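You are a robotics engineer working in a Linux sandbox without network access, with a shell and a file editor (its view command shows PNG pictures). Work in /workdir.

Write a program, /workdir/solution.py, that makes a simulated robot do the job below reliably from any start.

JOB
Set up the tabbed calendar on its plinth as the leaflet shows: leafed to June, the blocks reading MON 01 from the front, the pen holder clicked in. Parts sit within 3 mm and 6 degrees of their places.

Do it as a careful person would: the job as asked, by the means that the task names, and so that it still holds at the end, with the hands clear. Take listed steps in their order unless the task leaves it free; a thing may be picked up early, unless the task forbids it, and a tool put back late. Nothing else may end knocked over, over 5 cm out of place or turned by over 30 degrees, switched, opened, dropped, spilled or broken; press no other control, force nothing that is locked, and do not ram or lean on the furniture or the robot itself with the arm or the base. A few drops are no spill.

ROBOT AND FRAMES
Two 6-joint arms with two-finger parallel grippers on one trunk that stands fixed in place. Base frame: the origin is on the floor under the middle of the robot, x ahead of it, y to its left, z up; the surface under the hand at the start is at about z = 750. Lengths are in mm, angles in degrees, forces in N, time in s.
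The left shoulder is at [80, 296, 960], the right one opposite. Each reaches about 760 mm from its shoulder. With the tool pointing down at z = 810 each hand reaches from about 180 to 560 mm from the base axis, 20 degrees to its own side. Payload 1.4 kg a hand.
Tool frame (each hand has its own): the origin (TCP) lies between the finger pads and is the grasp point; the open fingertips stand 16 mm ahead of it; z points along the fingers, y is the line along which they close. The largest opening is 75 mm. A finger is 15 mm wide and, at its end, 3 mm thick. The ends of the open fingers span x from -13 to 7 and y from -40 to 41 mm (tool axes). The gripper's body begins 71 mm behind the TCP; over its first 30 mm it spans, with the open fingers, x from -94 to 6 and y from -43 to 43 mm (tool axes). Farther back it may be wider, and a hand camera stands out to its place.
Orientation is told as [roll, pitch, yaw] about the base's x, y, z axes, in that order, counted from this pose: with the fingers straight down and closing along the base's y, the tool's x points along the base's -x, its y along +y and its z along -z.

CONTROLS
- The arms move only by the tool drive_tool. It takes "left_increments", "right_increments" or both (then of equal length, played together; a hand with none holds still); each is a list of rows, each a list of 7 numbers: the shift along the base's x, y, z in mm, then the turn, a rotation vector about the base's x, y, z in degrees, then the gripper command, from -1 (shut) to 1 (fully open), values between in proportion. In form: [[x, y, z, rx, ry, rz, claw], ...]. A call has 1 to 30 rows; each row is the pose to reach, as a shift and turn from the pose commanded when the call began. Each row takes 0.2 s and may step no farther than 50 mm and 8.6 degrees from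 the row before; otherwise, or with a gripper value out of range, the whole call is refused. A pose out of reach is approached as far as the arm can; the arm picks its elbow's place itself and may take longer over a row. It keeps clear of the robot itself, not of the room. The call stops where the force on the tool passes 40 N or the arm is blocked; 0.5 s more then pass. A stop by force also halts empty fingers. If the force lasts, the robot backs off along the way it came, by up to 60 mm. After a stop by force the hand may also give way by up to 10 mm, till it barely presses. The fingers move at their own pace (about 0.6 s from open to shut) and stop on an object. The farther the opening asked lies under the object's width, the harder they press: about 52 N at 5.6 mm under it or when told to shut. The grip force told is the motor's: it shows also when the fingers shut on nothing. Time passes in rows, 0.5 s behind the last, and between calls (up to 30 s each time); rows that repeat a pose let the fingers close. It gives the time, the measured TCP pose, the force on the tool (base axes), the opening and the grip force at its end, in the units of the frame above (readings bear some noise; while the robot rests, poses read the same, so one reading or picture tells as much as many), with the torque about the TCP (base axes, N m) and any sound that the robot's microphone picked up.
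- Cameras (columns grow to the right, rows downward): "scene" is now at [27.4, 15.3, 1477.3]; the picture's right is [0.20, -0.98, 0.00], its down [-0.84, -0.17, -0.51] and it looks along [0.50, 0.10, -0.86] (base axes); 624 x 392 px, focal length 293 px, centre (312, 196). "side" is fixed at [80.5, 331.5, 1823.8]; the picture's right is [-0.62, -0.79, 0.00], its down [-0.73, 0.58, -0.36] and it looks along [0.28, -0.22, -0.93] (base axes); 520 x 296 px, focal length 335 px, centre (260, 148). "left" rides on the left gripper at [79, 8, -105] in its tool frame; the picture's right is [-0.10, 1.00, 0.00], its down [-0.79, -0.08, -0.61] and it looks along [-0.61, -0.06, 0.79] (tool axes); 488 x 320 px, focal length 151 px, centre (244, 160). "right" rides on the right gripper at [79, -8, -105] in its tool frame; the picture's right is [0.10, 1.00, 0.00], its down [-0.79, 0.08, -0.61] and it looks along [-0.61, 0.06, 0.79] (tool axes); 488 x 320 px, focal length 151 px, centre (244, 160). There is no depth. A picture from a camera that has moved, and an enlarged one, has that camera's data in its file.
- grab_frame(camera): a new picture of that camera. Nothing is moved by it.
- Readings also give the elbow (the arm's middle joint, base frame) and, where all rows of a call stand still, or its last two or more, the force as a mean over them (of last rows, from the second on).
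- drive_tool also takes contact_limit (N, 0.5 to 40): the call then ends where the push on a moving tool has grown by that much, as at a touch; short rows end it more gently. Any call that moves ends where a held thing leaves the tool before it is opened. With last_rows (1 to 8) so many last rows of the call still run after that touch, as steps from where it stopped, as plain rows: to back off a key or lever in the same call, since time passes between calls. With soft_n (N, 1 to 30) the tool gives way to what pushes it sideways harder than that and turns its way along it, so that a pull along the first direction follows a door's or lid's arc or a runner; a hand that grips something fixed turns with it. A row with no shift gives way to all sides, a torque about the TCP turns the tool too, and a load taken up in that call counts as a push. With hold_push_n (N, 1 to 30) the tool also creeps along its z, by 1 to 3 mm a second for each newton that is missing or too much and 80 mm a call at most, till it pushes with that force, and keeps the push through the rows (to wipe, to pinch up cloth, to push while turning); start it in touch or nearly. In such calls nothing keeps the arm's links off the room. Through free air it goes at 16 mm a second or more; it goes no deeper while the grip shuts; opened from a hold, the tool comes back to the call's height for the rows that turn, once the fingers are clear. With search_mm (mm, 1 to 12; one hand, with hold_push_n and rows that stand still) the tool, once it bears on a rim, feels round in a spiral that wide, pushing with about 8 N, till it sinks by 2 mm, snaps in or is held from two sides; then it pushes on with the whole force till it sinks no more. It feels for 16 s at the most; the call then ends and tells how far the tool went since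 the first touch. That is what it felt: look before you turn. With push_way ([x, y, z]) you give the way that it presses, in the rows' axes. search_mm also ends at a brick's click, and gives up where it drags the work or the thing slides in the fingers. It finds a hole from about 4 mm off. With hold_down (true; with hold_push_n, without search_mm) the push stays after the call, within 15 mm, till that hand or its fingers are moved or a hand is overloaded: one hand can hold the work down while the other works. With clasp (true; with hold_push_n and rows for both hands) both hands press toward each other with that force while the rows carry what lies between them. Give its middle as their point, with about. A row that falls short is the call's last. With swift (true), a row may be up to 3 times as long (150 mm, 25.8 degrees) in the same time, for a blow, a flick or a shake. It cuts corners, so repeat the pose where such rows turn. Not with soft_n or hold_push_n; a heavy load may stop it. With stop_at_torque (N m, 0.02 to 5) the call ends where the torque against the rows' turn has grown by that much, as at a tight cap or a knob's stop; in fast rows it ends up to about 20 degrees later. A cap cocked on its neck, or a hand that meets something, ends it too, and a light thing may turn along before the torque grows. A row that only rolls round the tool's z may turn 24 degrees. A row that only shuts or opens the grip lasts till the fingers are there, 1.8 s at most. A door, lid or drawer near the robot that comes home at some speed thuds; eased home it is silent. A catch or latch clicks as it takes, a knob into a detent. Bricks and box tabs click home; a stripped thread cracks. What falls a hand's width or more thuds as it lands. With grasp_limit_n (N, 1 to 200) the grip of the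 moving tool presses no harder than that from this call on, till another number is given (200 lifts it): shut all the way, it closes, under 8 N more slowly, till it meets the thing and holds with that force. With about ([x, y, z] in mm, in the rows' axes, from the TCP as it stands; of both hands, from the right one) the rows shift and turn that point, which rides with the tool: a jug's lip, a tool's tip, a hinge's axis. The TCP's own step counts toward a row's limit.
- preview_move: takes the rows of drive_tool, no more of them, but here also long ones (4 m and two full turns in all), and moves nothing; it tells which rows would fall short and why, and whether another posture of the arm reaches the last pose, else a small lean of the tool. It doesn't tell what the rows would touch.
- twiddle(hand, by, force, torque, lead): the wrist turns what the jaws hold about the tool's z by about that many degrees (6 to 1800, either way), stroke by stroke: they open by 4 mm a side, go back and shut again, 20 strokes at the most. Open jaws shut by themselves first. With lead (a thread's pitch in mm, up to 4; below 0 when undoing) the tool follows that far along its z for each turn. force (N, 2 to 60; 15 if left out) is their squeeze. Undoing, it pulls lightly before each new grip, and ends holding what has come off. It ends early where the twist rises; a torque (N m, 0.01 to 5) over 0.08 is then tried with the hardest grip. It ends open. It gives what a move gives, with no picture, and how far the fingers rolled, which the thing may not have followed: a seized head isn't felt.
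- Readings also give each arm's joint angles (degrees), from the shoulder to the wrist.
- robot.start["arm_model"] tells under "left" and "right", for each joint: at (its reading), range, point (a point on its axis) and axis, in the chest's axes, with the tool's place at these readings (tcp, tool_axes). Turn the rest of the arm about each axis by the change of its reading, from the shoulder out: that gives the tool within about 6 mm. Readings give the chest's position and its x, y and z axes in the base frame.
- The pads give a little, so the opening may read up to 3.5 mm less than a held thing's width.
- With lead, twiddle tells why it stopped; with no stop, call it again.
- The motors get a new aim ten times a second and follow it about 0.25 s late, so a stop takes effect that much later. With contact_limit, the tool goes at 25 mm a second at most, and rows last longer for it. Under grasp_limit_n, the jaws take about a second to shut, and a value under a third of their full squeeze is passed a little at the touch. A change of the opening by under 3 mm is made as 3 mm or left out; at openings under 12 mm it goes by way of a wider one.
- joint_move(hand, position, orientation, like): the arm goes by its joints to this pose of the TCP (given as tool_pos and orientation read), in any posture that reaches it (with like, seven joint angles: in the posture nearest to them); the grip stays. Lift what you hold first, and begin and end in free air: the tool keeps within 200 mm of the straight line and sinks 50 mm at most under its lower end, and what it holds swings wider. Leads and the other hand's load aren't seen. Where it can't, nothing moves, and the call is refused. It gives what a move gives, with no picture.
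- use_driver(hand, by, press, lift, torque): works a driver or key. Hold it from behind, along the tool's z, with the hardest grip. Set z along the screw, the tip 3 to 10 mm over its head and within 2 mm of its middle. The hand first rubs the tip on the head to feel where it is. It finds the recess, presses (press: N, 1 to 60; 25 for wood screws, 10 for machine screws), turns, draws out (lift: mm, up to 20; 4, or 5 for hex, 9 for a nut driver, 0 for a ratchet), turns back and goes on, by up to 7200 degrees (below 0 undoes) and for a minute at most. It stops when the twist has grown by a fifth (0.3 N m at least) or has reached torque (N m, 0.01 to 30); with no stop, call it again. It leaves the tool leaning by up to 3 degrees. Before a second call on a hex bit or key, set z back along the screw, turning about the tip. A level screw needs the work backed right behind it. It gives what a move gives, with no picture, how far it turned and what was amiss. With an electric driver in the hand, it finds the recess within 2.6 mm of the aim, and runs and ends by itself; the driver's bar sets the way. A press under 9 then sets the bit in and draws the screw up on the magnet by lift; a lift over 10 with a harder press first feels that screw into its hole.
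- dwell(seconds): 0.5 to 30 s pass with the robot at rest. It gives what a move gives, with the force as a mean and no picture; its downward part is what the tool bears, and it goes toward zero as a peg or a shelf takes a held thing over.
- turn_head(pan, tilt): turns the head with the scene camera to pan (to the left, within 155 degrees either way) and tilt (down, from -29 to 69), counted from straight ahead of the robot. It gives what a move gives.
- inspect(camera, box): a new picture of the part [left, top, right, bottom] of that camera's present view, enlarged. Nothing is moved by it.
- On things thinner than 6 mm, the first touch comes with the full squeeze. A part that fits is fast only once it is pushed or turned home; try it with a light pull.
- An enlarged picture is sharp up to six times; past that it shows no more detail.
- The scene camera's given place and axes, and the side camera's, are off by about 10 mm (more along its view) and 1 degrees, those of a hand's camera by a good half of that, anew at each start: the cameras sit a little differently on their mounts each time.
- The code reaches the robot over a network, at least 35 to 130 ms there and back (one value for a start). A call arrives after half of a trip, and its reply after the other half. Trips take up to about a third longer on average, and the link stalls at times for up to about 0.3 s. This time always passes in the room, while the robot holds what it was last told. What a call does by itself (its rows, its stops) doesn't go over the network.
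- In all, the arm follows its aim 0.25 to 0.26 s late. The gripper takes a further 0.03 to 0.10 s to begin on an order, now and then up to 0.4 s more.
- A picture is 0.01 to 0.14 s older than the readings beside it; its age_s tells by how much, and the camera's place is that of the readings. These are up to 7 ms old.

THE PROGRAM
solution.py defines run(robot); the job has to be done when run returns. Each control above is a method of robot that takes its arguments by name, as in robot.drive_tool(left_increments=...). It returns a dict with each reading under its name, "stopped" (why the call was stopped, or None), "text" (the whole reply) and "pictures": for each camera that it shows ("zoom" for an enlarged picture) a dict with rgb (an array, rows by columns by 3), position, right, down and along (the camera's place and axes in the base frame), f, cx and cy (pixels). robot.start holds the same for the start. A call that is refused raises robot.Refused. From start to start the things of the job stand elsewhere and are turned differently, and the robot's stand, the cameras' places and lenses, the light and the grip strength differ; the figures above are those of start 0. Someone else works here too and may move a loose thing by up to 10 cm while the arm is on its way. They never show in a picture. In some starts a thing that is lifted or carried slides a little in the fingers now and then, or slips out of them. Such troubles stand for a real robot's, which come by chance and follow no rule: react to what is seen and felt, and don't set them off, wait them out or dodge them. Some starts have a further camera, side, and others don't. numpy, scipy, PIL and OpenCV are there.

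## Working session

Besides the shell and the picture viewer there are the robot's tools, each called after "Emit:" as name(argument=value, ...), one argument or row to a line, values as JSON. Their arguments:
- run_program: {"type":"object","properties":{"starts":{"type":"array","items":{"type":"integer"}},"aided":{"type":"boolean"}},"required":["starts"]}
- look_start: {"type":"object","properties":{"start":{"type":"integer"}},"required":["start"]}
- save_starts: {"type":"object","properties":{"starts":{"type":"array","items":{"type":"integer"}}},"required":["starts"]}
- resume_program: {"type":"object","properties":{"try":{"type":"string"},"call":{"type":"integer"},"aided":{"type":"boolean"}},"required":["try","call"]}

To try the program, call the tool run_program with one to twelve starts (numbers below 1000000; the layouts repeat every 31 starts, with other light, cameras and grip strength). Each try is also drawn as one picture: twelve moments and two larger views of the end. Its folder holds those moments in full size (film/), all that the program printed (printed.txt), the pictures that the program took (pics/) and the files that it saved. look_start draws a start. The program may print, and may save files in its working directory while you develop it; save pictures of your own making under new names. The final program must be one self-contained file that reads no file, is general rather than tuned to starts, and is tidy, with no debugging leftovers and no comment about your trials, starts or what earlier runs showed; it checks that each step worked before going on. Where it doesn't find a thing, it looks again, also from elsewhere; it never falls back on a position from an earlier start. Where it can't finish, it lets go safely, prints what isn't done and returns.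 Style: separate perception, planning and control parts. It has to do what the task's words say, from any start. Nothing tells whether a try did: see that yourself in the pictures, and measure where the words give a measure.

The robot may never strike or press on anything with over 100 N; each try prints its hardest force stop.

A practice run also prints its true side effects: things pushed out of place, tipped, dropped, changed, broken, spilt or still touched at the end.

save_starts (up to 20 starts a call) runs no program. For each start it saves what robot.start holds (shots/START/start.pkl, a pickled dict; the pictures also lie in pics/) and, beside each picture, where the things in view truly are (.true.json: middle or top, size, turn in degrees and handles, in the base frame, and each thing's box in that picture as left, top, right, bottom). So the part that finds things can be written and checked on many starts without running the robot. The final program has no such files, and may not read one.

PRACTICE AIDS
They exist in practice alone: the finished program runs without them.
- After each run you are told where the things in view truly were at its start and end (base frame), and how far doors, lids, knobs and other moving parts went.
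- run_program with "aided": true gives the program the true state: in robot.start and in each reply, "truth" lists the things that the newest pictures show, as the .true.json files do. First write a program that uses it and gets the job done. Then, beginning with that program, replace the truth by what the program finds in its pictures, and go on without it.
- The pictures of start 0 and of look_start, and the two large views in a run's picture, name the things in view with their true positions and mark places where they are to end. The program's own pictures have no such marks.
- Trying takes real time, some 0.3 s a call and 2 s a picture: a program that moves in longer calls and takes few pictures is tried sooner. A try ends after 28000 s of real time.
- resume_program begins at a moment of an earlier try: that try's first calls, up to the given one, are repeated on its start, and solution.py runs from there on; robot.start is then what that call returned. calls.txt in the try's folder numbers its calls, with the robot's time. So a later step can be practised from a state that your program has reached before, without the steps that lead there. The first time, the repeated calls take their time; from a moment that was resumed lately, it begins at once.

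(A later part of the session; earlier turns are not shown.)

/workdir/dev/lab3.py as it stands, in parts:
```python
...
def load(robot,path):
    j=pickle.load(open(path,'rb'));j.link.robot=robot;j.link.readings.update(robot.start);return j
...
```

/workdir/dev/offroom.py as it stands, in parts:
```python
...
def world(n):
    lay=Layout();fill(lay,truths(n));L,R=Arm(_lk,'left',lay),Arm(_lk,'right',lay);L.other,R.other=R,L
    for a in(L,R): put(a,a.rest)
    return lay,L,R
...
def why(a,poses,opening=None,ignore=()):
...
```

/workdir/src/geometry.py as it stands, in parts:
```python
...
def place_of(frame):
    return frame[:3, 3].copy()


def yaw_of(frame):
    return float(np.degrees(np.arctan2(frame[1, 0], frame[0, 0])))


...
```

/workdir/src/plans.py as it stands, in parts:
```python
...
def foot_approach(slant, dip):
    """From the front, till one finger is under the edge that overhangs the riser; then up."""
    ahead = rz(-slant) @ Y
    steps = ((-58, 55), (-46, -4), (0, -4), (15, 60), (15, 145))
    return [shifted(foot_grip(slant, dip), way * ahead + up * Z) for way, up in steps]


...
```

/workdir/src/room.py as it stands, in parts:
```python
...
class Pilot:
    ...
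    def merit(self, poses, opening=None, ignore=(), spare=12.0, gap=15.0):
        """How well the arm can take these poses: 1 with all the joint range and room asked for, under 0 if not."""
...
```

```bash
cd /workdir && cat src/eyes.py src/room.py src/plans.py
```

```text
from arms import *
# ======================================================================
# Perception: the cameras
# ======================================================================


def given_camera(picture):
    axes = np.column_stack([picture["right"], picture["down"], picture["along"]])
    return pose(nearest_rotation(axes), picture["position"])


class Camera:
    """A camera whose pose is kept more exactly than its pictures tell."""

    def __init__(self, link, name):
        self.link, self.name = link, name
        self.lens = link.robot.start["pictures"][name]
        self.pose = given_camera(self.lens)

    def scale_at(self, point):
        return View(self.lens, self.pose).scale_at(point)

    def look(self, points=None, margin=6):
        """A new view; with points, one enlarged on them."""
        camera, box = self.pose, None
        if points is not None:
            whole = View(self.lens, camera)
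            pixels = whole.project(points)
            low, high = (np.clip(corner, 0, whole.size) for corner in (pixels.min(0) - margin, pixels.max(0) + margin))
            half = np.maximum(high - low, whole.size / 6) / 2
            middle = np.clip((low + high) / 2, half, whole.size - half)
            box = np.r_[middle - half, middle + half] if (2 * half < 0.9 * whole.size).all() else None
        return View(self.link.picture(self.name, box), camera)


class HandCamera(Camera):
    """The camera on a hand. Its place on the hand is measured on the outline of the fingers."""

    def __init__(self, hand):
        self.link, self.name, self.hand = hand.link, hand.name, hand
        self.lens = self.link.robot.start["pictures"][self.name]
        self.mount = inverse(hand.motor_pose()) @ given_camera(self.lens)

    @property
    def pose(self):
        return self.hand.pose @ self.mount

    def aimed(self, rotation, target, distance, above=24.0):
        """The pose of a hand turned like this that shows a target so many degrees above its fingers."""
        sight = rotation @ self.mount[:3, :3] @ rx(above) @ Z
        return pose(rotation, target - distance * sight - rotation @ place_of(self.mount))

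    def measure_mount(self):
        """Tells whether the fingers stood out well enough."""
        eye = offset(*place_of(self.mount))
        model = Edges().add(finger_edges(self.hand.opening), inverse(eye))
        view = Camera.look(self, transform(self.hand.pose @ eye, model.ends[:, 0]), margin=18)
        view.camera = self.mount
        fit = locate(view, model, eye, (5, 4, 5, 0.4, 0.4, 0.4), enough=0.85)
        if fit.support > 0.75:
            self.mount = eye @ inverse(fit.frame) @ self.mount
        return fit.support > 0.75

    def look(self, points=None, margin=6):
        view = super().look(points, margin)
        tool = self.hand.pose
        for side in (1, -1):
            view.hide(transform(tool, finger_points(FINGER_HULL, side, self.hand.opening)), 2)
        view.hide(transform(tool, box_corners([-60, -50, -90], [14, 50, -56])), 2)
        return view
from eyes import *
# ======================================================================
# Planning: what stands in the way, and routes round it
# ======================================================================
FINGER_SECTIONS = ((15, -10, 3), (6, -18, 4), (-3, -25, 6), (-14, -32, 8), (-25, -39, 12),
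                   (-36, -47, 17), (-48, -62, 22))


def surface_balls(low, high, spacing):
    """Points on the faces of a box, as balls without a radius."""
    low, high = np.array(low, float), np.array(high, float)
    axes = [np.linspace(a, b, int(np.ceil((b - a) / spacing)) + 1) for a, b in zip(low, high)]
    points = np.array(list(itertools.product(*axes)))
    points = points[((points == low) | (points == high)).any(1)]
    return np.c_[points, np.zeros(len(points))]


def rod_balls(a, b, radius, count):
    return np.c_[np.linspace(a, b, count), np.full(count, radius)]


def moved_balls(frame, balls):
    return np.c_[transform(frame, balls[:, :3]), balls[:, 3]]


def gap_between(some, others):
    return (cdist(some[:, :3], others[:, :3]) - some[:, 3:] - others[:, 3]).min()


FINGER_BALLS = np.concatenate([surface_balls([low, 0, z], [5, thick, z], 14) for z, low, thick in FINGER_SECTIONS])
PALM_BALLS = np.r_[surface_balls([-94, -43, -101], [6, 43, -60], 15),
                   rod_balls([-44, 0, -110], [-44, 0, -190], 31, 5)]


class Room:
    """Named groups of boxes that an arm has to keep clear of."""

    def __init__(self):
        self.groups = {}

    def add(self, name, frame, *boxes):
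        self.groups.setdefault(name, []).extend(
            (frame @ offset(*np.add(low, high) / 2), np.subtract(high, low) / 2) for low, high in boxes)

    def put(self, name, frame, *boxes):
        self.remove(name)
        self.add(name, frame, *boxes)

    def remove(self, *names):
        for name in names:
            self.groups.pop(name, None)

    def gaps(self, balls, ignore=()):
        """For each group, how near these balls (x, y, z, radius) come to it."""
        gaps = {}
        for name, boxes in self.groups.items():
            for frame, half in boxes if name not in ignore else ():
                beyond = np.abs((balls[:, :3] - frame[:3, 3]) @ frame[:3, :3]) - half
                apart = np.sqrt(np.square(np.maximum(beyond, 0)).sum(1)) + np.minimum(beyond.max(1), 0)
                gaps[name] = min(gaps.get(name, np.inf), (apart - balls[:, 3]).min())
        return gaps


class Pilot:
    """Plans one arm's moves so that it, and what it holds, keep clear of the room and the other arm."""

    def __init__(self, hand, camera, room):
        self.hand, self.camera, self.room = hand, camera, room
        self.other = None
        self.load = np.zeros((0, 4))

    def tool_balls(self, opening):
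        eye = place_of(self.camera.mount)
        finger = FINGER_BALLS + [0, opening / 2, 0, 0]
        return np.r_[self.load, finger, finger * [1, -1, 1, 1], PALM_BALLS,
                     rod_balls([-15, 0, -125], eye, 9, 8), [[*eye, 19]] * 3]

    def arm_balls(self, joints):
        """The tool's pose, and balls that cover the arm down to its wrist."""
        tool, points, axes = self.hand.chain.links(joints + self.hand.offsets[:6])
        elbow, wrist, heel = points[2], points[3], transform(tool, [-44, 0, -166])
        outward = unit(points[4] - heel)
        balls = np.r_[rod_balls(points[1], elbow, 45, 5), rod_balls(elbow, wrist, 44, 7),
                      rod_balls(wrist, wrist + 70 * outward, 36, 3), rod_balls(heel, heel + 72 * outward, 34, 4)]
        shift = self.hand.offsets[6:]
        return shifted(tool, shift), balls + [*shift, 0]

    def gaps(self, joints, opening=None, ignore=()):
        tool, arm = self.arm_balls(joints)
        fingers = self.tool_balls(self.hand.opening if opening is None else opening)
        balls = np.r_[moved_balls(tool, fingers), arm[5:]]
        gaps = self.room.gaps(balls, ignore)
        gaps["upper arm"] = gap_between(arm[:5], balls[:len(fingers)]) - 8
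        if "other arm" not in ignore:
            gaps["other arm"] = gap_between(self.other.balls(), balls[::-3]) - 10
        return gaps

    def balls(self):
        """A rough cover of the whole arm as it stands."""
        tool, arm = self.arm_balls(self.hand.joints)
        return np.r_[arm, moved_balls(tool, self.tool_balls(self.hand.opening)[::-4])]

    def clearance(self, joints, opening=None, ignore=()):
        return min(self.gaps(joints, opening, ignore).values())

    def merit(self, poses, opening=None, ignore=(), spare=12.0, gap=15.0):
        """How well the arm can take these poses: 1 with all the joint range and room asked for, under 0 if not."""
        joints, worst = None, 1.0
        for goal in poses:
            joints = self.hand.joints_for(goal, joints)
            if joints is None:
                return -9.0
            worst = min(worst, (self.hand.chain.room(joints) - 3) / spare,
                        (self.clearance(joints, opening, ignore) - 2) / gap)
            if worst < 0:
                break
        return worst

    def best(self, options, poses_of=lambda goal: [goal], **terms):
        """The first of the options with full merit, else the one with the most; None if none will do."""
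        chosen, most = None, 0.0
        for option in options:
            merit = self.merit(poses_of(option), **terms)
            if merit > most:
                chosen, most = option, merit
            if most >= 1:
                break
        return chosen

    def viewpoint(self, target, eyes):
        """A free pose with the camera at one of these places, and the target just clear of the fingers."""
        options = []
        for eye in eyes:
            cameras = [pose(axes_from(target - eye, 0.01 * X - Z) @ rz(roll) @ rx(-26), eye) for roll in range(0, 360, 15)]
            options += sorted((camera @ inverse(self.camera.mount) for camera in cameras), key=self.hand.room_at)[:-7:-1]
        return self.best(options, spare=15, gap=28)

    def stretch_is_clear(self, start, end, needs, ignore):
        """Whether a straight joint move keeps a gap that grows from what is needed at its ends."""
        count = int(np.abs(end - start).max() / 3) + 2
        for share in sorted(np.linspace(0, 1, count + 1)[1:-1], key=lambda each: abs(each - 0.5)):
            need = min(needs[0] + 2 * share * count, needs[1] + 2 * (1 - share) * count, 22)
            if self.clearance(start + (end - start) * share, ignore=ignore) < need:
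                return False
        return True

    def route(self, goal, ignore=()):
        """Joint angles to pass through on a free way to this pose, or None."""
        start = self.hand.joints
        end = self.hand.joints_for(goal, start)
        if end is None:
            return None
        first, last = (min(self.clearance(joints, ignore=ignore), 22) - 4 for joints in (start, end))
        if self.stretch_is_clear(start, end, (first, last), ignore):
            return [end]
        for stops in self.detours(start, end):
            knots, needs = [start, *stops, end], [first] + [22] * len(stops) + [last]
            if all(self.hand.chain.room(stop) > 3 and self.clearance(stop, ignore=ignore) > 22 for stop in stops) \
                    and all(self.stretch_is_clear(*knots[k:k + 2], needs[k:k + 2], ignore) for k in range(len(stops) + 1)):
                return knots[1:]
        return None

    def detours(self, start, end):
        """Lists of stops between two postures, the shorter ways first."""
        chance = np.random.default_rng(0)
        for size in np.linspace(0.2, 1.0, 9):
            for count in (1, 2) * 12:
                stops = []
                for share in [chance.uniform(0.1, 0.9)] if count == 1 else [0.1, 0.9]:
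                    joints = start + (end - start) * share
                    tool = self.hand.pose_at(joints)
                    away = size * (chance.normal([-50, 0, 140], 60) - 60 * tool[:3, 2])
                    stops.append(self.hand.chain.solve(shifted(tool, away), joints)[0])
                yield stops

    def go(self, goal, pace=1.0, ignore=()):
        """Takes the hand to this pose through free air. Tells whether it got there."""
        stops = None if goal is None else self.route(goal, ignore)
        return stops is not None and self.hand.follow(self.hand.path_over(stops, pace))
from room import *
# ======================================================================
# Planning: where things stand, and how the hands take and move them
# ======================================================================


class Layout(Room):
    """The poses of the things on the desk, kept together with the room that they take up."""

    def __init__(self):
        super().__init__()
        self.poses = {}
        self.put("robot", np.eye(4), ([-200, -433, 791], [168, 433, 858]), ([-100, -50, 0], [50, 50, 1600]),
                 ([7, 247, 850], [113, 353, 1003]), ([7, -353, 850], [113, -247, 1003]))

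    def __getitem__(self, name):
        return self.poses[name]

    def note(self, name, frame):
        self.poses[name] = frame
        self.put(name, frame, *SHAPES[name])

    def note_pad(self, frame):
        """Also closes the desk round the pad: the leaflet behind it, and the odds and ends beside it."""
        self.poses["pad"] = frame
        self.put("desk", frame, ([-1500, -900, -700], [1500, 900, 0]))
        self.put("surroundings", frame, ([-1500, 205, 0], [1500, 900, 40]), ([500, -170, 0], [1500, 900, 45]),
                 ([-900, -70, 0], [-650, 900, 325]))
        self.put("leaflet", frame @ offset(0, 175, -5) @ pose(rx(-25)), ([-170, 0, 0], [330, 200, 340]))

    def note_standing(self, frame):
        self.note("calendar", frame)
        self.add("calendar", frame @ BACK_BOARD, BACK_BOARD_BOX)


def balls_of(name, grip, spacing=20):
    """A thing as balls in the tool frame, when the tool has this pose in the thing's frame."""
    return moved_balls(inverse(grip), np.concatenate([surface_balls(*box, spacing) for box in SHAPES[name]]))


def tip_at(rotation, place):
    return pose(rotation, place - rotation @ FINGERTIP)


def foot_grip(slant, dip=0.0):
    """The left hand on the calendar's lower edge, coming so many degrees from its left and from above."""
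    return tip_at(rz(25 - slant) @ rx(-dip) @ rz(-25) @ axes_from(Y, -Z), np.array([-55, FOOT + 22, -4.4]))


def foot_approach(slant, dip):
    """From the front, till one finger is under the edge that overhangs the riser; then up."""
    ahead = rz(-slant) @ Y
    steps = ((-58, 55), (-46, -4), (0, -4), (15, 60), (15, 145))
    return [shifted(foot_grip(slant, dip), way * ahead + up * Z) for way, up in steps]


FOOT_POSTURES = [(slant, dip) for dip in (30, 37, 44) for slant in (40, 48, 32, 56, 64)]


def ring_grip(x=10.0, y=-2.0, z=-1.0, slant=50.0, lean=35.0):
    """The right hand on the calendar's rings, coming from the right; x, y and z place its fingertips."""
    return tip_at(rx(lean) @ rz(-slant) @ axes_from(-Y, Z), np.array([x, y, z]))


RING_LOOKS = (ring_grip(20, -50, -3, 15, 85) @ offset(z=-150), ring_grip(50, 20, 70))
RING_APPROACH = (ring_grip(30, 40, 20), ring_grip(10, 25))


def handover_poses():
    """Poses of the calendar in which the left hand may offer it."""
    for height, y, x, yaw in itertools.product((960, 1000), (50, 0), (460, 420), (-130, -140)):
        yield pose(rz(yaw) @ ry(20), [x, y, height]) @ offset(y=85)


def leaf_pose(month, posture, angle, beside=0.0):
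    """The shut fingers behind a month's tab, in the standing calendar's frame, with its leaf at this angle."""
    side = 1 - 2 * (month % 2)
    yaw, pitch = (np.interp(angle, (5, 80), ends) for ends in zip(posture, (30, 15)))
    rotation = STANDING[:3, :3].T @ axes_from(rz(-side * yaw) @ ry(-side * pitch) @ X * -side, side * Z)
    touch = [np.interp(angle, (0, 50, 90, 166), values)
             for values in ((4.5, 4.5, -22, -23), (0, 5 * side, 5 * side, 0), (-4, -4, -2, -2))]
    tab = rx(-angle) @ [side * (TAB_END - 1 + beside), tab_corners(month)[:, 1].mean(), 2]
    return pose(rotation, tab - rotation @ touch)


def leaf_stroke(month, posture):
    """The hand's poses for turning one leaf: ready, beside the tab, behind it, over the top and away."""
    behind = np.degrees(10 / tab_corners(month)[:, 1].mean())
    steps = [(22, 45), (behind, 28), *((angle, 0) for angle in np.r_[behind, 4:198:8]), (180, 45)]
    return [leaf_pose(month, posture, *step) for step in steps]


LEAF_POSTURES = [(yaw, pitch) for pitch in (22, 29, 36) for yaw in (35, 45, 25, 15)]


def rib_grip(way):
    """A fingertip in each of the plinth's grooves."""
    return tip_at(rz(way) @ TOOL_DOWN, GROOVES.mean(0) * Y - RECESS_DEPTH * Z)


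def plinth_ways(layout):
    """Ways to turn the plinth toward the robot: lists of its poses, out from under the calendar, up, round and down."""
    start, pad = layout["plinth"], layout["pad"]
    body = balls_of("plinth", np.eye(4))

    def free_above(frame):
        return min(min(layout.gaps(moved_balls(shifted(frame, lift * Z), body), ("plinth", "desk")).values())
                   for lift in (0, 20, 40)) > 6

    slides = (shifted(start, pad[:3, :3] @ [right, 0, 6]) for right in range(0, 70, 10))
    slid = next(filter(free_above, slides), shifted(start, 6 * Z))
    hub = transform(pad, [35, -5, 80])
    for short, x, y in itertools.product((0, 5, -5, 10, -10, 15, -15), (37, 25, 50), (25, 10, 40, -5)):
        end = pad @ pose(rz(short), [x, y, PLINTH_TOP - PAD_TOP])
        if free_above(end):
            angle = wrap(yaw_of(end) - yaw_of(start))
            for whole in (angle, angle - 360 * np.sign(angle)):
                turning = [pose(rz(yaw_of(start) + part), hub) for part in np.linspace(0, whole, 9)]
                yield [shifted(start, 6 * Z), slid, shifted(slid, 56 * Z), *turning, shifted(end, 62 * Z), end]


def seating_error(calendar):
    """How far (mm) the calendar's feet are from their places at the worst, given its pose in the plinth's frame."""
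    feet = np.array([[x, FOOT, -3] for x in (-70, 70)] + [transform(BACK_BOARD, [0, FOOT - HINGE[1], -3])])
    return float(np.abs(transform(calendar, feet) - transform(STANDING, feet)).max())
```

```bash
cd /workdir && cat src/cell.py src/job.py dev/lab3.py dev/offroom.py; cat runs/025_start12/solution.py; cat py show dbg
```

```text
from plans import *
# ======================================================================
# Control: the robot at its desk
# ======================================================================


class Trouble(Exception):
    """A step did not work."""


def need(condition, what):
    if not condition:
        raise Trouble(what)


class Arm(Pilot):
    """A hand with its camera and its planner."""

    def __init__(self, link, name, room):
        hand = Hand(link, name)
        super().__init__(hand, HandCamera(hand), room)
        self.name, self.side = name, 1 if name == "left" else -1
        self.rest = pose(TOOL_DOWN, [250, self.side * 490, 1010])

    def park(self):
        return length(difference(self.rest, self.hand.pose)) < 25 or self.go(self.rest)

    def sight(self, model, guess, least, slack=0.0, hidden=()):
        """The pose of a part near the guessed one, or None if less than the least share of its edges shows.

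        slack (mm) is how far it may have moved; hidden lists bodies that block the view, by their corners.
        """
        corners = transform(guess, model.ends[:, 0])
        doubt = self.hand.doubt_at(place_of(guess)) + slack * np.array([1, 1, 0.3, 0.1, 0.1, 0.4])
        view = self.camera.look(corners, 4 + 2 * doubt[:3].max() * self.camera.scale_at(corners.mean(0)))
        for points in hidden:
            view.hide(points)
        fit = locate(view, model, guess, doubt, least + 0.1)
        return fit.frame if fit.support >= least and fit.count >= 16 else None

    def close_in(self, grip, before, within=1.0):
        """Comes to rest exactly on the pose before a grip, then goes straight on to the grip."""
        hand = self.hand
        need(hand.glide(before, pace=0.6), f"the {self.name} hand was held up")
        hand.settle(before, within=np.multiply(within, FINE), tries=4)
        need(hand.glide(grip, pace=0.3), f"the {self.name} hand was held up")
        hand.settle(grip, within=np.multiply(1.5 * within, FINE), tries=2)

    def holds(self, width, leeway=2.5):
        return abs(self.hand.opening - width) < leeway

    def let_go(self, opening, back=50.0):
        self.hand.open_to(opening)
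        self.load = self.load[:0]
        self.hand.glide(self.hand.pose @ offset(z=-back), pace=0.5)

    def telling_pose(self, target, chance):
        """Of some free poses that show the target, the one that tells most about the joints' offsets."""
        options = []
        for _ in range(60):
            yaw, pitch, roll = chance.uniform([-15, 10, -85], [85, 55, 85]) * [-self.side, -1, 1]
            goal = self.camera.aimed(rz(yaw) @ ry(pitch) @ rz(roll) @ TOOL_DOWN, target, chance.uniform(260, 320))
            if self.merit([goal], spare=14, gap=55) >= 1:
                spread = self.hand.spread_at(self.hand.joints_for(goal), place_of(goal))
                travel = np.abs(self.hand.joints_for(goal) - self.hand.joints).max()
                options.append((np.linalg.slogdet(spread)[1] - travel / 250, goal))
        return max(options, key=lambda option: option[0])[1] if options else None

    def calibrate(self, plinth, hidden=()):
        """Learns the camera's mount and the joints' offsets by looking at the plinth from several sides."""
        chance = np.random.default_rng(1)
        measured, looks = self.camera.measure_mount(), 0
        for _ in range(10):
            goal = self.telling_pose(place_of(plinth), chance)
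            if goal is not None and self.go(goal):
                measured = measured or self.camera.measure_mount()
                seen = self.sight(PLINTH_EDGES, plinth, 0.65, hidden=hidden)
                if measured and seen is not None:
                    self.hand.learn_offsets(seen, plinth)
                    looks += 1
            if looks == 5:
                break
        need(looks >= 3, f"the {self.name} hand could not see the plinth")
from cell import *
# ======================================================================
# The job, step by step
# ======================================================================
RIB_WIDTH, BOARDS_WIDTH, RINGS_WIDTH = 70.6, 4.0, 11.4


class Job:
    def __init__(self, robot):
        self.link, self.layout = Link(robot), Layout()
        self.head = Camera(self.link, "scene")
        self.left, self.right = self.arms = [Arm(self.link, name, self.layout) for name in ("left", "right")]
        self.left.other, self.right.other = self.right, self.left

    def park(self):
        for arm in self.arms:
            arm.park()

    def calendar_corners(self):
        return transform(self.layout["calendar"], box_corners(*CALENDAR_BOX))

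    def calibrate(self):
        for arm in self.arms:
            arm.calibrate(self.layout["plinth"], [self.calendar_corners()])
            arm.park()

    # ---- the plinth ----

    def plan_plinth_turn(self):
        for way in plinth_ways(self.layout):
            for arm, grip in itertools.product(self.arms, (rib_grip(0), rib_grip(180))):
                if arm.merit([frame @ grip for frame in way[::-1]], FULL_OPENING, ("plinth",), spare=2, gap=5) >= 1:
                    return arm, grip, way
        raise Trouble("there is no room to turn the plinth")

    def turn_plinth(self):
        arm, grip, way = self.plan_plinth_turn()
        hand, plinth = arm.hand, self.layout["plinth"]
        hand.open_to(FULL_OPENING)
        need(arm.go(shifted(plinth @ grip, 65 * Z)), "the plinth is out of reach")
        seen = arm.sight(PLINTH_EDGES, plinth, 0.6, hidden=[self.calendar_corners()])
        need(seen is not None, "the plinth is not where it was")
        arm.close_in(shifted(seen @ grip, 2 * Z), shifted(seen @ grip, 12 * Z))
        hand.lean(-10 * Z, rows=3)
        for force in (10, 200):
            hand.open_to(0, grasp_limit_n=force)
        need(arm.holds(RIB_WIDTH), "the fingers missed the plinth's grooves")
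        way = [frame @ grip for frame in way]
        for goal in way[:3]:
            hand.glide(goal, pace=0.3)
            hand.settle(goal, within=np.full(6, 2.5), tries=3)
        hand.glide(*way[3:-1], pace=0.7)
        hand.settle(way[-2], within=np.full(6, 2.0), tries=3)
        hand.glide(shifted(way[-1], 6 * Z), pace=0.4)
        hand.glide(way[-1], pace=0.1, learn=False)
        hand.lean(-10 * Z, rows=3)
        arm.let_go(FULL_OPENING, 70)
        self.layout.note("plinth", way[-1] @ inverse(grip))

    # ---- step 1: the calendar into the grooves ----

    def lift_calendar(self):
        """Takes the lying calendar by its lower edge. Gives the left hand's pose in the calendar's frame."""
        arm, hand, lying = self.left, self.left.hand, self.layout["calendar"]
        looks = [lying @ pose(rx(20) @ rz(yaw) @ TOOL_DOWN, [-30, -150, 150]) for yaw in (60, 90, 30)]
        need(arm.go(arm.best(looks)), "the calendar is out of reach")
        lying = arm.sight(CALENDAR_EDGES[0], lying, 0.7, slack=10)
        need(lying is not None, "the calendar is not where it was")
        posture = arm.best(FOOT_POSTURES, lambda each: [lying @ at for at in foot_approach(*each)],
                           opening=32, ignore=("calendar", "desk"), spare=8, gap=14)
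        need(posture is not None, "the calendar's lower edge is out of reach")
        ready, before, grip, *lift = foot_approach(*posture)
        hand.open_to(32)
        need(arm.go(lying @ ready), "the calendar is out of reach")
        lying = arm.sight(CALENDAR_EDGES[0], lying, 0.45)
        need(lying is not None, "the calendar is not where it was")
        arm.close_in(lying @ grip, lying @ before, within=2)
        hand.open_to(0, grasp_limit_n=200)
        hand.glide(*[lying @ at for at in lift], pace=0.4)
        need(arm.holds(BOARDS_WIDTH), "the left hand missed the calendar")
        self.layout.remove("calendar")
        arm.load = balls_of("calendar", foot_grip(posture[0]))
        return foot_grip(posture[0])

    def take_by_rings(self, calendar, looks):
        """Closes the right hand on the rings. Gives its pose in the calendar's frame."""
        arm, hand = self.right, self.right.hand
        hand.open_to(50)
        for look, slack in zip(looks, (10, 0)):
            need(arm.go(calendar @ look), "the calendar's rings are out of reach")
            calendar = arm.sight(CALENDAR_EDGES[0], calendar, 0.5, slack)
            need(calendar is not None, "the right hand can't see the calendar")
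        hand.glide(calendar @ RING_APPROACH[0], pace=0.6)
        arm.close_in(calendar @ ring_grip(), calendar @ RING_APPROACH[1])
        grip = inverse(calendar) @ hand.pose
        hand.open_to(0, grasp_limit_n=200)
        need(arm.holds(RINGS_WIDTH), "the right hand missed the calendar's rings")
        return grip

    def hand_over(self, foot):
        """Passes the calendar to the right hand. Once its lower edge is let go, its back board swings out."""
        left, right = self.arms
        offers = (each for each in handover_poses() if right.merit(
            [each @ at for at in (*RING_LOOKS, *RING_APPROACH, ring_grip())], 50, ("other arm",), spare=8) >= 1)
        offer = left.best(offers, lambda each: [each @ foot], spare=8)
        need(offer is not None and left.go(offer @ foot, pace=0.6), "there is no room to pass the calendar over")
        left.hand.settle(offer @ foot, within=np.full(6, 3.0), tries=2)
        need(left.holds(BOARDS_WIDTH), "the calendar slipped from the left hand")
        grip = self.take_by_rings(left.hand.pose @ inverse(foot), RING_LOOKS)
        left.let_go(40, 70)
        right.load = np.r_[balls_of("calendar", grip), moved_balls(inverse(grip) @ BACK_BOARD, surface_balls(*BACK_BOARD_BOX, 20))]
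        left.park()
        return grip

    def watch_calendar(self, calendar):
        """The pose of the upright calendar in the plinth's frame, as the left hand sees the two."""
        arm, plinth = self.left, self.layout["plinth"]
        view = arm.camera.look(np.r_[transform(plinth, PLINTH_CORNERS), transform(calendar, TENT_CORNERS)], 14)
        front = locate(view, CALENDAR_EDGES[0], calendar, (8, 8, 8, 2, 2, 2), 0.6)
        view.hide(transform(front.frame, TENT_CORNERS))
        base = locate(view, PLINTH_EDGES, plinth, arm.hand.doubt_at(place_of(plinth)))
        need(front.support > 0.5 and base.support > 0.55, "the left hand can't see the calendar over the plinth")
        return inverse(base.frame) @ front.frame

    def set_in_grooves(self, grip):
        left, right = self.arms
        hand, plinth = right.hand, self.layout["plinth"]
        need(right.go(shifted(plinth @ STANDING @ grip, 45 * Z), pace=0.5), "there is no way to the plinth")
        left.hand.open_to(0)
        eyes = transform(plinth, [[-240, -170, 190], [-260, -150, 220], [-200, -200, 220]])
        need(left.go(left.viewpoint(transform(plinth, [-30, 10, 45]), eyes)), "the left hand can't get a view")
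        for height in (25, 12, 12, 12, 12):
            goal = shifted(plinth @ STANDING @ grip, height * Z)
            hand.glide(goal, pace=0.3)
            hand.settle(goal, transform(inverse(grip), [0, FOOT, -40]), (1, 1, 1.5, 0.8, 0.5, 0.5))
            need(right.holds(RINGS_WIDTH), "the calendar slipped from the right hand")
            seen = self.watch_calendar(hand.pose @ inverse(grip))
            grip = inverse(plinth @ seen) @ hand.pose
            if seating_error(shifted(seen, -12 * Z)) < 1.5:
                break
        for height in (5, 0, -3):
            hand.glide(shifted(plinth @ STANDING @ grip, height * Z), pace=0.1, learn=False)
        right.let_go(34)
        self.layout.note_standing(plinth @ STANDING)
        seen = self.watch_calendar(plinth @ STANDING)
        self.layout.note_standing(plinth @ seen)
        need(seating_error(seen) < 2.2, "the calendar does not stand in its grooves")

    def stand_calendar(self):
        self.set_in_grooves(self.hand_over(self.lift_calendar()))

    # ---- step 2: leafing ----

    def turn_leaf(self, month):
        """Lifts one leaf by its tab and lets it fall behind; the right hand takes the tabs on the right."""
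        arm = self.left if month % 2 else self.right
        hand, calendar = arm.hand, self.layout["calendar"]
        posture = arm.best(LEAF_POSTURES, lambda each: [calendar @ at for at in leaf_stroke(month, each)],
                           opening=0, ignore=("calendar",), spare=8, gap=9)
        need(posture is not None, "a tab is out of reach")
        ready, beside, behind, *over, away = leaf_stroke(month, posture)
        hand.open_to(0)
        need(arm.go(calendar @ ready), "there is no way to a tab")
        calendar = arm.sight(CALENDAR_EDGES[month], calendar, 0.45)
        need(calendar is not None, f"the {arm.name} hand can't see the tabs")
        arm.close_in(calendar @ behind, calendar @ beside, within=1.5)
        hand.glide(*[calendar @ at for at in over])
        hand.glide(calendar @ away)
import sys; sys.path.insert(0,'/workdir/src'); sys.path.insert(0,'/workdir/dev')
import pickle,os,time,traceback
import job as _job,cell as _cell,eyes as _eyes,vision as _vision,arms as _arms
from job import *
np.set_printoptions(precision=1,suppress=True,linewidth=200)
LOG=open('log.txt','a') if '/runs/' in os.getcwd() else sys.stdout
def log(*a): print(*a,file=LOG,flush=True)
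def truth(link,name,k=0):
    t=[t for t in link.readings.get('truth',[]) if t['name']==name]
    return t[k] if len(t)>k else None
def tr(link,*names):
    for t in link.readings.get('truth',[]):
        if any(n in t['name'] for n in names): log('   T',t['name'],t['centre'],t.get('yaw',''),t.get('tilt',''),t.get('now',''))
def draw(view,pairs,scale=1.5):
    im=cv2.resize(view.rgb.astype(np.uint8)[:,:,::-1],None,fx=scale,fy=scale,interpolation=cv2.INTER_CUBIC)
    for model,T in pairs:
        _,px,_,_=edge_pieces(view,model,T)
        for a,b in px: cv2.line(im,tuple(((a*scale-.5)*16).astype(int)),tuple(((b*scale-.5)*16).astype(int)),(0,255,0),1,cv2.LINE_AA,4)
    return im
_n=[0]
def snap(view,*pairs,tag='',**more):
    _n[0]+=1;cv2.imwrite(f'dbg_{_n[0]:03d}_{tag}.png',draw(view,pairs))
    pickle.dump(dict(rgb=view.rgb.astype(np.uint8),f=view.focal,cx=view.centre[0],cy=view.centre[1],camera=view.camera,free=view.free,**more),open(f'view_{_n[0]:03d}.pkl','wb'))
def load_view(path):
    d=pickle.load(open(path,'rb'));v=View(d,d['camera']);v.free=d['free'];return v,d
_locate=_vision.locate
def traced(view,model,guess,doubt,*a,**k):
    fit=_locate(view,model,guess,doubt,*a,**k);f=sys._getframe(1);who=f.f_code.co_name
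    if who=='sight': who=f.f_back.f_code.co_name
    snap(view,(model,fit.frame),tag=who,guess=guess,frame=fit.frame,doubt=doubt)
    log(f' [{_n[0]}]',who,round(fit.support,2),fit.count,difference(fit.frame,guess),'sp',fit.spread[:3]);return fit
if '/runs/' in os.getcwd():
    for m in list(sys.modules.values()):
        if getattr(m,'locate',None) is _locate: m.locate=traced
    _send=Hand.send
    def send(s,aims,**o):
        r=_send(s,aims,**o)
        if s.halted: log('  HALT',s.name,s.halted,s.link.readings.get(s.halted,''),s.joints)
        return r
    Hand.send=send
def fill(lay,ts):
    cubes=['white','red'];F=lambda t,dz=0:pose(rz(t['yaw']),np.array(t['centre'])+[0,0,dz])
    for t in ts:
        n=t['name']
        if n=='calendar plinth': lay.note('plinth',F(t,9))
        if n=='tabbed calendar': C=F(t)@offset(0,81.5,1);lay.note('calendar',C);lay.note('riser',C)
        if n=='date cube' and cubes: lay.note(cubes.pop(0),F(t))
        if n=='weekday block': lay.note('weekday',F(t))
        if n=='pen holder': lay.note('holder',F(t,-28));lay.note('rack',F(t,-52)@offset(28))
        if n=='desk pen': lay.note('pen',F(t,-67))
    lay.note_pad(lay['rack']@offset(-300,-100,0))
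def aided_survey(j):
    for a in j.arms: a.hand.swing(a.rest)
    snap(j.head.look(),tag='survey',truth=j.link.readings['truth']);fill(j.layout,j.link.readings['truth']);P=j.layout['plinth']
    v=j.head.look(transform(P,PLINTH_CORNERS),20);f=locate(v,PLINTH_EDGES,P,(20,20,20,1.5,1.5,2));j.head.pose=P@inverse(f.frame)@j.head.pose
    for k in('calendar','holder','weekday','white','red'):
        if k in j.layout.poses: snap(j.head.look(transform(j.layout[k],box_corners(*SHAPES[k][0])),25),tag=k,truth=j.link.readings['truth'])
def save(j,name):
    r=j.link.robot;j.link.robot=None;j.link.readings.pop('pictures',None);pickle.dump(j,open(name+'.pkl','wb'));j.link.robot=r
    log('saved',name,'clock',j.link.readings['clock'],'call',r._n-1)
def load(robot,path):
    j=pickle.load(open(path,'rb'));j.link.robot=robot;j.link.readings.update(robot.start);return j
def peek(j,*names):
    j.head.look(transform(j.layout['plinth'],box_corners([-200,-130,-20],[220,130,220])));tr(j.link,*names)
import sys; sys.path.insert(0,'/workdir/src')
import pickle,os,json
from cell import *
np.set_printoptions(precision=1,suppress=True,linewidth=200)
class FakeRobot:
    def __init__(s,n): s.start=pickle.load(open(f'/workdir/shots/{n}/start.pkl','rb'))
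def truths(n):
    out=[]
    for c in ('scene','side','left','right'):
        f=f'/workdir/shots/{n}/pics/000_{c}.true.json'
        if os.path.exists(f):
            for t in json.load(open(f))['things']:
                if not any(o['name']==t['name'] and o['centre']==t['centre'] for o in out): out.append(t)
    return out
def fill(lay,ts):
    cubes=['white','red'];F=lambda t,dz=0:pose(rz(t['yaw']),np.array(t['centre'])+[0,0,dz])
    for t in ts:
        n=t['name']
        if n=='calendar plinth': lay.note('plinth',F(t,9))
        if n=='tabbed calendar': C=F(t)@offset(0,81.5,1);lay.note('calendar',C);lay.note('riser',C)
        if n=='date cube' and cubes: lay.note(cubes.pop(0),F(t))
        if n=='weekday block': lay.note('weekday',F(t))
        if n=='pen holder': lay.note('holder',F(t,-28));lay.note('rack',F(t,-52)@offset(28))
        if n=='desk pen': lay.note('pen',F(t,-67))
    lay.note_pad(lay['rack']@offset(-300,-100,0))
_lk=Link(FakeRobot(0))
def world(n):
    lay=Layout();fill(lay,truths(n));L,R=Arm(_lk,'left',lay),Arm(_lk,'right',lay);L.other,R.other=R,L
    for a in(L,R): put(a,a.rest)
    return lay,L,R
def put(a,T):
    h=a.hand;j=h.joints_for(T);r=h.link.readings;r[a.name+'_tool_pos']=T[:3,3];r[a.name+'_orientation']=Rotation.from_matrix(T[:3,:3]@TOOL_DOWN).as_euler('xyz',degrees=True);r[a.name+'_joint angles']=np.insert(j,2,0)
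def why(a,poses,opening=None,ignore=()):
    out=[];j=None
    for T in poses:
        j=a.hand.joints_for(T,j)
        if j is None: out.append('unreach');continue
        g=a.gaps(j,opening,ignore);k=min(g,key=g.get);c=a.hand.chain
        out.append(f"{k}:{g[k]:.0f}/J{np.minimum(j-c.low,c.high-j).argmin()+1}:{c.room(j):.0f}")
    return ' '.join(out)
import sys; sys.path.insert(0,'/workdir/dev')
from lab3 import *
def run(robot):
    j=Job(robot)
    try:
        aided_survey(j);j.calibrate();save(j,'calibrated')
        if abs(wrap(yaw_of(j.layout['plinth'])+90))>25:
            j.turn_plinth();j.park();peek(j,'plinth');log(j.layout['plinth']);t=truth(j.link,'calendar plinth');j.layout.note('plinth',pose(rz(t['yaw']),np.array(t['centre'])+[0,0,9]));save(j,'turned')
        j.stand_calendar();peek(j,'tabbed cal');save(j,'stood')
        for m in range(5):
            j.turn_leaf(m);peek(j,'tabbed cal')
        j.park();save(j,'leafed')
    except Trouble as e:
        print('TROUBLE',e);log(traceback.format_exc())
#!/bin/bash
rm -f /tmp/a.png
PYTHONPATH=$PYTHONPATH:/workdir/dev:/workdir/src exec python3 "$@"
#!/bin/bash
# show RUN cols scale [pic numbers...]
r=$(ls -d /workdir/runs/$(printf %03d $1)_*); c=$2; s=$3; shift 3; rm -f /tmp/a.png
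if [ $# -eq 0 ]; then f=$(ls $r/pics/*.png | grep -v /000_); else f=""; for n in "$@"; do f="$f $(ls $r/pics/$(printf %03d $n)_*.png)"; done; fi
echo $f | sed "s#$r/pics/##g"; python3 /workdir/mont.py /tmp/a.png $c $s $f
#!/bin/bash
# dbg RUNDIR cols scale patterns...
r=$(ls -d /workdir/runs/$1*|head -1); c=$2; s=$3; shift 3; rm -f /tmp/a.png; f=""
if [ $# -eq 0 ]; then f=$(ls $r/dbg_*.png); else for n in "$@"; do f="$f $(ls $r/$n*.png)"; done; fi
echo $f | sed "s#$r/##g"; python3 /workdir/mont.py /tmp/a.png $c $s $f
```

```bash
cd /workdir; ls runs | tail -20; ls shots/0 shots/0/pics
```

```text
011_start1
011_start6
012_start1
013_start1
014_start1
015_start1
016_start1
016_start7
017_start1
018_start1
019_start1
020_start1
021_start1
022_start1
023_start12
023_start2
024_start12
025_start12
025_start15
026_start0
shots/0:
pics
start.pkl

shots/0/pics:
000_left.json
000_left.png
000_left.true.json
000_right.json
000_right.png
000_right.true.json
000_scene.json
000_scene.png
000_scene.true.json
000_side.json
000_side.png
000_side.true.json
```

View /workdir/start0/pics/000_scene.png

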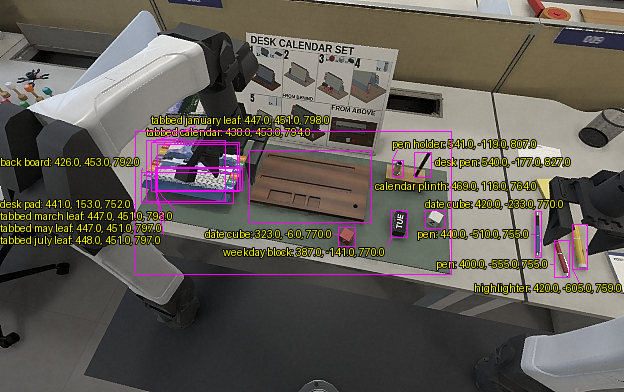

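```bash
cd /workdir && cat shots/0/pics/000_scene.true.json | python3 -c "
import json,sys
d=json.load(sys.stdin)
for t in d['things']: print(t)
print([k for k in d])
"; cat runs/025_start12/log.txt | tail -30; cat runs/025_start15/log.txt | tail -20
```

```text
{'name': 'calendar plinth', 'centre': [469.0, 116.0, 764.0], 'size': [325.0, 180.0, 18.0], 'yaw': -90.0, 'tilt': 0, 'foot_top_z': [755.0, 773.0], 'box': [249, 150, 371, 222]}
{'name': 'date cube', 'centre': [420.0, -233.0, 770.0], 'size': [30.0, 30.0, 30.0], 'yaw': 65.0, 'tilt': 0, 'foot_top_z': [755.0, 785.0], 'box': [425, 210, 444, 228]}
{'name': 'tabbed calendar', 'centre': [438.0, 453.0, 794.0], 'size': [218.0, 179.0, 12.0], 'yaw': -90.0, 'tilt': 0, 'foot_top_z': [788.0, 800.0], 'box': [146, 140, 225, 201]}
{'name': 'weekday block', 'centre': [387.0, -141.0, 770.0], 'size': [62.0, 30.0, 30.0], 'yaw': -3.0, 'tilt': 0, 'foot_top_z': [755.0, 785.0], 'box': [391, 210, 407, 237]}
{'name': 'date cube', 'centre': [323.0, -6.0, 770.0], 'size': [30.0, 30.0, 30.0], 'yaw': -24.0, 'tilt': 0, 'foot_top_z': [755.0, 785.0], 'box': [338, 227, 355, 246]}
{'name': 'desk pen', 'centre': [540.0, -177.0, 827.0], 'size': [10.0, 10.0, 134.0], 'yaw': -90.0, 'tilt': 2, 'foot_top_z': [760.0, 894.0], 'box': [414, 152, 431, 177]}
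{'name': 'pen holder', 'centre': [541.0, -119.0, 807.0], 'size': [24.0, 24.0, 56.0], 'yaw': -90.0, 'tilt': 0, 'foot_top_z': [779.0, 835.0], 'box': [392, 160, 403, 176]}
{'name': 'pen', 'centre': [440.0, -510.0, 755.0], 'size': [142.0, 12.0, 10.0], 'yaw': -10.0, 'tilt': 0, 'foot_top_z': [750.0, 760.0], 'box': [535, 211, 541, 257]}
{'name': 'pen', 'centre': [400.0, -555.0, 755.0], 'size': [142.0, 12.0, 10.0], 'yaw': 5.0, 'tilt': 0, 'foot_top_z': [750.0, 760.0], 'box': [554, 240, 569, 277]}
{'name': 'desk pad', 'centre': [441.0, 153.0, 752.0], 'size': [860.0, 320.0, 5.0], 'yaw': -90.0, 'tilt': 0, 'foot_top_z': [750.0, 755.0], 'box': [135, 131, 451, 274]}
{'name': 'back board', 'centre': [426.0, 453.0, 792.0], 'moves': 'turns', 'axis': [0.0, -1.0, 0.0], 'pivot': [511.0, 453.0, 791.0], 'now': -0.0, 'shut_open': [0.0, 28.0], 'box': [141, 172, 233, 203]}
{'name': 'highlighter', 'centre': [420.0, -605.0, 759.0], 'size': [122.0, 17.0, 17.0], 'yaw': -4.0, 'tilt': 0, 'foot_top_z': [750.0, 767.0], 'box': [572, 224, 587, 269]}
{'name': 'tabbed january leaf', 'centre': [447.0, 451.0, 798.0], 'moves': 'turns', 'axis': [0.0, 1.0, 0.0], 'pivot': [519.0, 453.0, 795.0], 'now': -0.0, 'shut_open': [0.0, 329.0], 'box': [151, 142, 239, 191]}
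{'name': 'tabbed march leaf', 'centre': [447.0, 451.0, 798.0], 'moves': 'turns', 'axis': [0.0, 1.0, 0.0], 'pivot': [519.0, 453.0, 795.0], 'now': -0.0, 'shut_open': [0.0, 329.0], 'box': [157, 144, 237, 190]}
{'name': 'tabbed may leaf', 'centre': [447.0, 451.0, 797.0], 'moves': 'turns', 'axis': [0.0, 1.0, 0.0], 'pivot': [519.0, 453.0, 795.0], 'now': -0.0, 'shut_open': [0.0, 329.0], 'box': [156, 168, 240, 190]}
{'name': 'tabbed july leaf', 'centre': [448.0, 451.0, 797.0], 'moves': 'turns', 'axis': [0.0, 1.0, 0.0], 'pivot': [519.0, 453.0, 795.0], 'now': -0.0, 'shut_open': [0.0, 329.0], 'box': [155, 167, 242, 190]}
['time_s', 'things']
 [19] calibrate 0.64 173 [ 0.4  0.   0.1  0.1  0.3 -0.1] sp [0.2 0.1 0.2]
 [20] calibrate 0.83 195 [ 1.1 -0.7  1.5 -0.1 -0.2  0.4] sp [0.1 0.2 0.2]
saved calibrated clock 51.4 call 35
 [21] turn_plinth 0.85 129 [-0.7 -2.   1.9 -0.2  0.  -0.4] sp [0.1 0.3 0.2]
   T calendar plinth [409.0, 1.0, 764.0] -105.0 0 
[[ -0.3   1.    0.  405.1]
 [ -1.   -0.3   0.    2.3]
 [  0.    0.    1.  773. ]
 [  0.    0.    0.    1. ]]
saved turned clock 102.1 call 71
 [22] lift_calendar 0.9 105 [-0.4  0.6 -0.3  0.3  0.4  0.2] sp [0.2 0.1 0.2]
 [23] lift_calendar 0.88 88 [-5.4  1.8 -6.5 -0.4  1.8 -0.2] sp [0.8 0.4 0.3]
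  HALT left left hand out of reach, approached as far as the arm can row 3 (row 3: the arm would meet the robot's body; short by 12.0 mm and 0.0 degrees) [-70.4  39.2 130.3  39.8  32.8 -15.4]
Traceback (most recent call last):
  File "solution.py", line 9, in run
    j.stand_calendar();peek(j,'tabbed cal');save(j,'stood')
    ~~~~~~~~~~~~~~~~^^
  File "/workdir/src/job.py", line 150, in stand_calendar
    self.set_in_grooves(self.hand_over(self.lift_calendar()))
                                       ~~~~~~~~~~~~~~~~~~^^
  File "/workdir/src/job.py", line 77, in lift_calendar
    arm.close_in(lying @ grip, lying @ before, within=2)
    ~~~~~~~~~~~~^^^^^^^^^^^^^^^^^^^^^^^^^^^^^^^^^^^^^^^^
  File "/workdir/src/cell.py", line 44, in close_in
    need(hand.glide(before, pace=0.6), f"the {self.name} hand was held up")
    ~~~~^^^^^^^^^^^^^^^^^^^^^^^^^^^^^^^^^^^^^^^^^^^^^^^^^^^^^^^^^^^^^^^^^^^
  File "/workdir/src/cell.py", line 13, in need
    raise Trouble(what)
cell.Trouble: the left hand was held up

 [22] lift_calendar 0.96 114 [-0.5  1.8 -1.9  0.3  0.8 -0.2] sp [0.2 0.2 0.2]
 [23] lift_calendar 0.83 89 [-5.4  1.9 -6.8 -0.7  1.2 -0.2] sp [0.7 0.4 0.3]
  HALT left left hand out of reach, approached as far as the arm can row 3 (row 3: the arm would meet the robot's body; short by 19.0 mm and 0.0 degrees) [-58.7  31.6 142.1  11.4  29.1  10. ]
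Traceback (most recent call last):
  File "solution.py", line 9, in run
    j.stand_calendar();peek(j,'tabbed cal');save(j,'stood')
    ~~~~~~~~~~~~~~~~^^
  File "/workdir/src/job.py", line 150, in stand_calendar
    self.set_in_grooves(self.hand_over(self.lift_calendar()))
                                       ~~~~~~~~~~~~~~~~~~^^
  File "/workdir/src/job.py", line 77, in lift_calendar
    arm.close_in(lying @ grip, lying @ before, within=2)
    ~~~~~~~~~~~~^^^^^^^^^^^^^^^^^^^^^^^^^^^^^^^^^^^^^^^^
  File "/workdir/src/cell.py", line 44, in close_in
    need(hand.glide(before, pace=0.6), f"the {self.name} hand was held up")
    ~~~~^^^^^^^^^^^^^^^^^^^^^^^^^^^^^^^^^^^^^^^^^^^^^^^^^^^^^^^^^^^^^^^^^^^
  File "/workdir/src/cell.py", line 13, in need
    raise Trouble(what)
cell.Trouble: the left hand was held up
```

```bash
cd /workdir && cat > /tmp/t1.py <<'E'
from offroom import *
import time
for n in range(20):
    lay,L,R=world(n);lying=lay['calendar']
    out=[]
    for each in FOOT_POSTURES:
        m=L.merit([lying@at for at in foot_approach(*each)],opening=32,ignore=('calendar','desk','riser'),spare=8,gap=14)
        out.append(f'{m:4.1f}')
    print(n,place_of(lying).round(),round(yaw_of(lying)),' '.join(out), '|',why(L,[lying@at for at in foot_approach(40,30)],32,('calendar','desk')))
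E
./py /tmp/t1.py
```

```text
0 [520. 453. 795.] -90  0.5 -9.0  1.0 -9.0 -9.0  0.9 -9.0  1.0 -9.0 -9.0  0.9 -0.4  1.0 -9.0 -9.0 | surroundings:67/J4:7 riser:36/J4:17 riser:12/J5:27 riser:46/J4:26 surroundings:57/J4:12
1 [508. 386. 795.] -90  1.0  0.9  1.0 -9.0 -9.0  1.0  0.9  1.0 -1.3 -9.0  1.0  0.6  1.0 -1.6 -9.0 | surroundings:62/J4:23 riser:36/J5:29 riser:12/J5:26 riser:46/J5:25 surroundings:65/J5:25
2 [508. 247. 795.] -90  1.0  1.0  0.6 -0.7 -2.3  1.0  1.0  1.0 -0.6 -1.5  1.0  1.0  1.0 -0.2 -0.7 | robot:44/J5:25 riser:36/J5:25 riser:12/J5:27 riser:46/J3:28 surroundings:97/J5:28
3 [562. 379. 795.] -90  1.0  1.0  1.0 -1.2 -9.0  1.0  1.0  1.0 -1.5 -9.0  1.0  0.7  1.0 -1.2 -9.0 | surroundings:60/J5:26 riser:36/J5:26 riser:12/J5:25 riser:46/J5:25 surroundings:80/J5:25
4 [508. 280. 795.] -89  1.0  1.0  1.0 -1.3 -2.7  1.0  1.0  1.0 -1.2 -2.0  1.0  1.0  1.0 -0.7 -1.1 | robot:42/J5:26 riser:36/J5:25 riser:12/J5:26 riser:46/J5:27 surroundings:89/J5:27
5 [512. 432. 795.] -90  1.0 -9.0  1.0 -9.0 -9.0  1.0 -0.0  1.0 -9.0 -9.0  1.0  0.1  1.0 -9.0 -9.0 | surroundings:65/J4:12 riser:36/J4:23 riser:12/J5:27 riser:46/J5:26 surroundings:57/J4:17
6 [554. 377. 795.] -90  1.0  1.0  1.0 -0.9 -9.0  1.0  1.0  1.0 -1.3 -9.0  1.0  0.9  1.0 -1.2 -9.0 | surroundings:63/J5:27 riser:36/J5:26 riser:12/J5:25 riser:46/J5:25 surroundings:81/J5:25
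7 [510. 382. 795.] -90  1.0  1.0  1.0 -0.6 -9.0  1.0  0.9  1.0 -1.2 -9.0  1.0  0.7  1.0 -1.6 -9.0 | surroundings:63/J4:24 riser:36/J5:28 riser:12/J5:26 riser:46/J5:25 surroundings:67/J5:25
8 [504. 256. 795.] -90  1.0  1.0  0.8 -1.2 -2.5  1.0  1.0  1.0 -1.1 -1.8  1.0  1.0  1.0 -0.5 -1.0 | robot:41/J5:25 riser:36/J5:25 riser:12/J5:26 riser:46/J5:27 surroundings:92/J5:27
9 [506. 369. 795.] -90  1.0  1.0  1.0 -0.2 -9.0  1.0  1.0  1.0 -0.9 -9.0  1.0  1.0  1.0 -1.3 -2.1 | surroundings:68/J4:27 riser:36/J5:28 riser:12/J5:26 riser:46/J5:25 surroundings:72/J5:25
10 [514. 400. 795.] -90  1.0  0.5  1.0 -9.0 -9.0  1.0  1.0  1.0 -1.0 -9.0  1.0  0.8  1.0 -1.4 -9.0 | surroundings:66/J4:20 riser:36/J5:29 riser:12/J5:26 riser:46/J5:26 surroundings:65/J5:26
11 [514. 400. 795.] -90  1.0  0.5  1.0 -9.0 -9.0  1.0  1.0  1.0 -1.0 -9.0  1.0  0.8  1.0 -1.4 -9.0 | surroundings:66/J4:20 riser:36/J5:29 riser:12/J5:26 riser:46/J5:26 surroundings:65/J5:26
12 [458. 338. 795.] -91  1.0  1.0  1.0 -0.3 -9.0  1.0  1.0  1.0 -0.4 -2.9  1.0  1.0  1.0 -1.1 -2.4 | robot:52/J4:25 riser:36/J5:31 riser:12/J5:27 riser:46/J5:26 surroundings:63/J5:26
13 [464. 250. 795.] -90  0.2  1.0 -0.2 -0.9 -2.9  0.8  1.0 -0.6 -1.2 -2.2  1.0  1.0  0.2 -0.9 -1.3 | robot:5/J5:27 robot:10/J5:26 riser:12/J3:24 riser:46/J3:23 surroundings:88/J5:26
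14 [564. 454. 795.] -90  0.9 -9.0  1.0 -9.0 -9.0  1.0 -9.0  1.0 -9.0 -9.0  1.0 -9.0  1.0 -9.0 -9.0 | surroundings:59/J4:11 riser:36/J4:21 riser:12/J5:26 riser:46/J5:25 surroundings:65/J4:17
15 [508. 301. 795.] -90  1.0  1.0  1.0 -0.8 -2.9  1.0  1.0  1.0 -1.1 -2.2  1.0  1.0  1.0 -0.9 -1.4 | robot:53/J5:26 riser:36/J5:26 riser:12/J5:25 riser:46/J5:25 surroundings:86/J5:25
16 [464. 400. 795.] -90  1.0  0.1  1.0 -9.0 -9.0  1.0  0.5  1.0 -0.4 -9.0  1.0  0.7  1.0 -1.2 -9.0 | surroundings:74/J4:14 riser:36/J4:25 riser:12/J5:29 riser:46/J5:27 surroundings:53/J4:16
17 [511. 284. 795.] -91  1.0  1.0  1.0 -0.8 -2.8  1.0  1.0  1.0 -1.0 -2.1  1.0  1.0  1.0 -0.8 -1.3 | robot:54/J5:26 riser:36/J5:25 riser:12/J5:25 riser:46/J5:26 surroundings:88/J5:26
18 [514. 300. 795.] -90  1.0  1.0  1.0 -1.0 -2.8  1.0  1.0  1.0 -1.2 -2.2  1.0  1.0  1.0 -0.9 -1.4 | robot:59/J5:26 riser:36/J5:25 riser:12/J5:25 riser:46/J5:26 surroundings:86/J5:26
19 [564. 250. 795.] -90  1.0  1.0  1.0 -0.3 -1.6  1.0  1.0  1.0  0.0 -0.9  1.0  1.0  1.0  0.6 -0.1 | riser:75/J5:26 riser:36/J5:26 riser:12/J5:30 riser:46/J5:31 surroundings:104/J5:31
```

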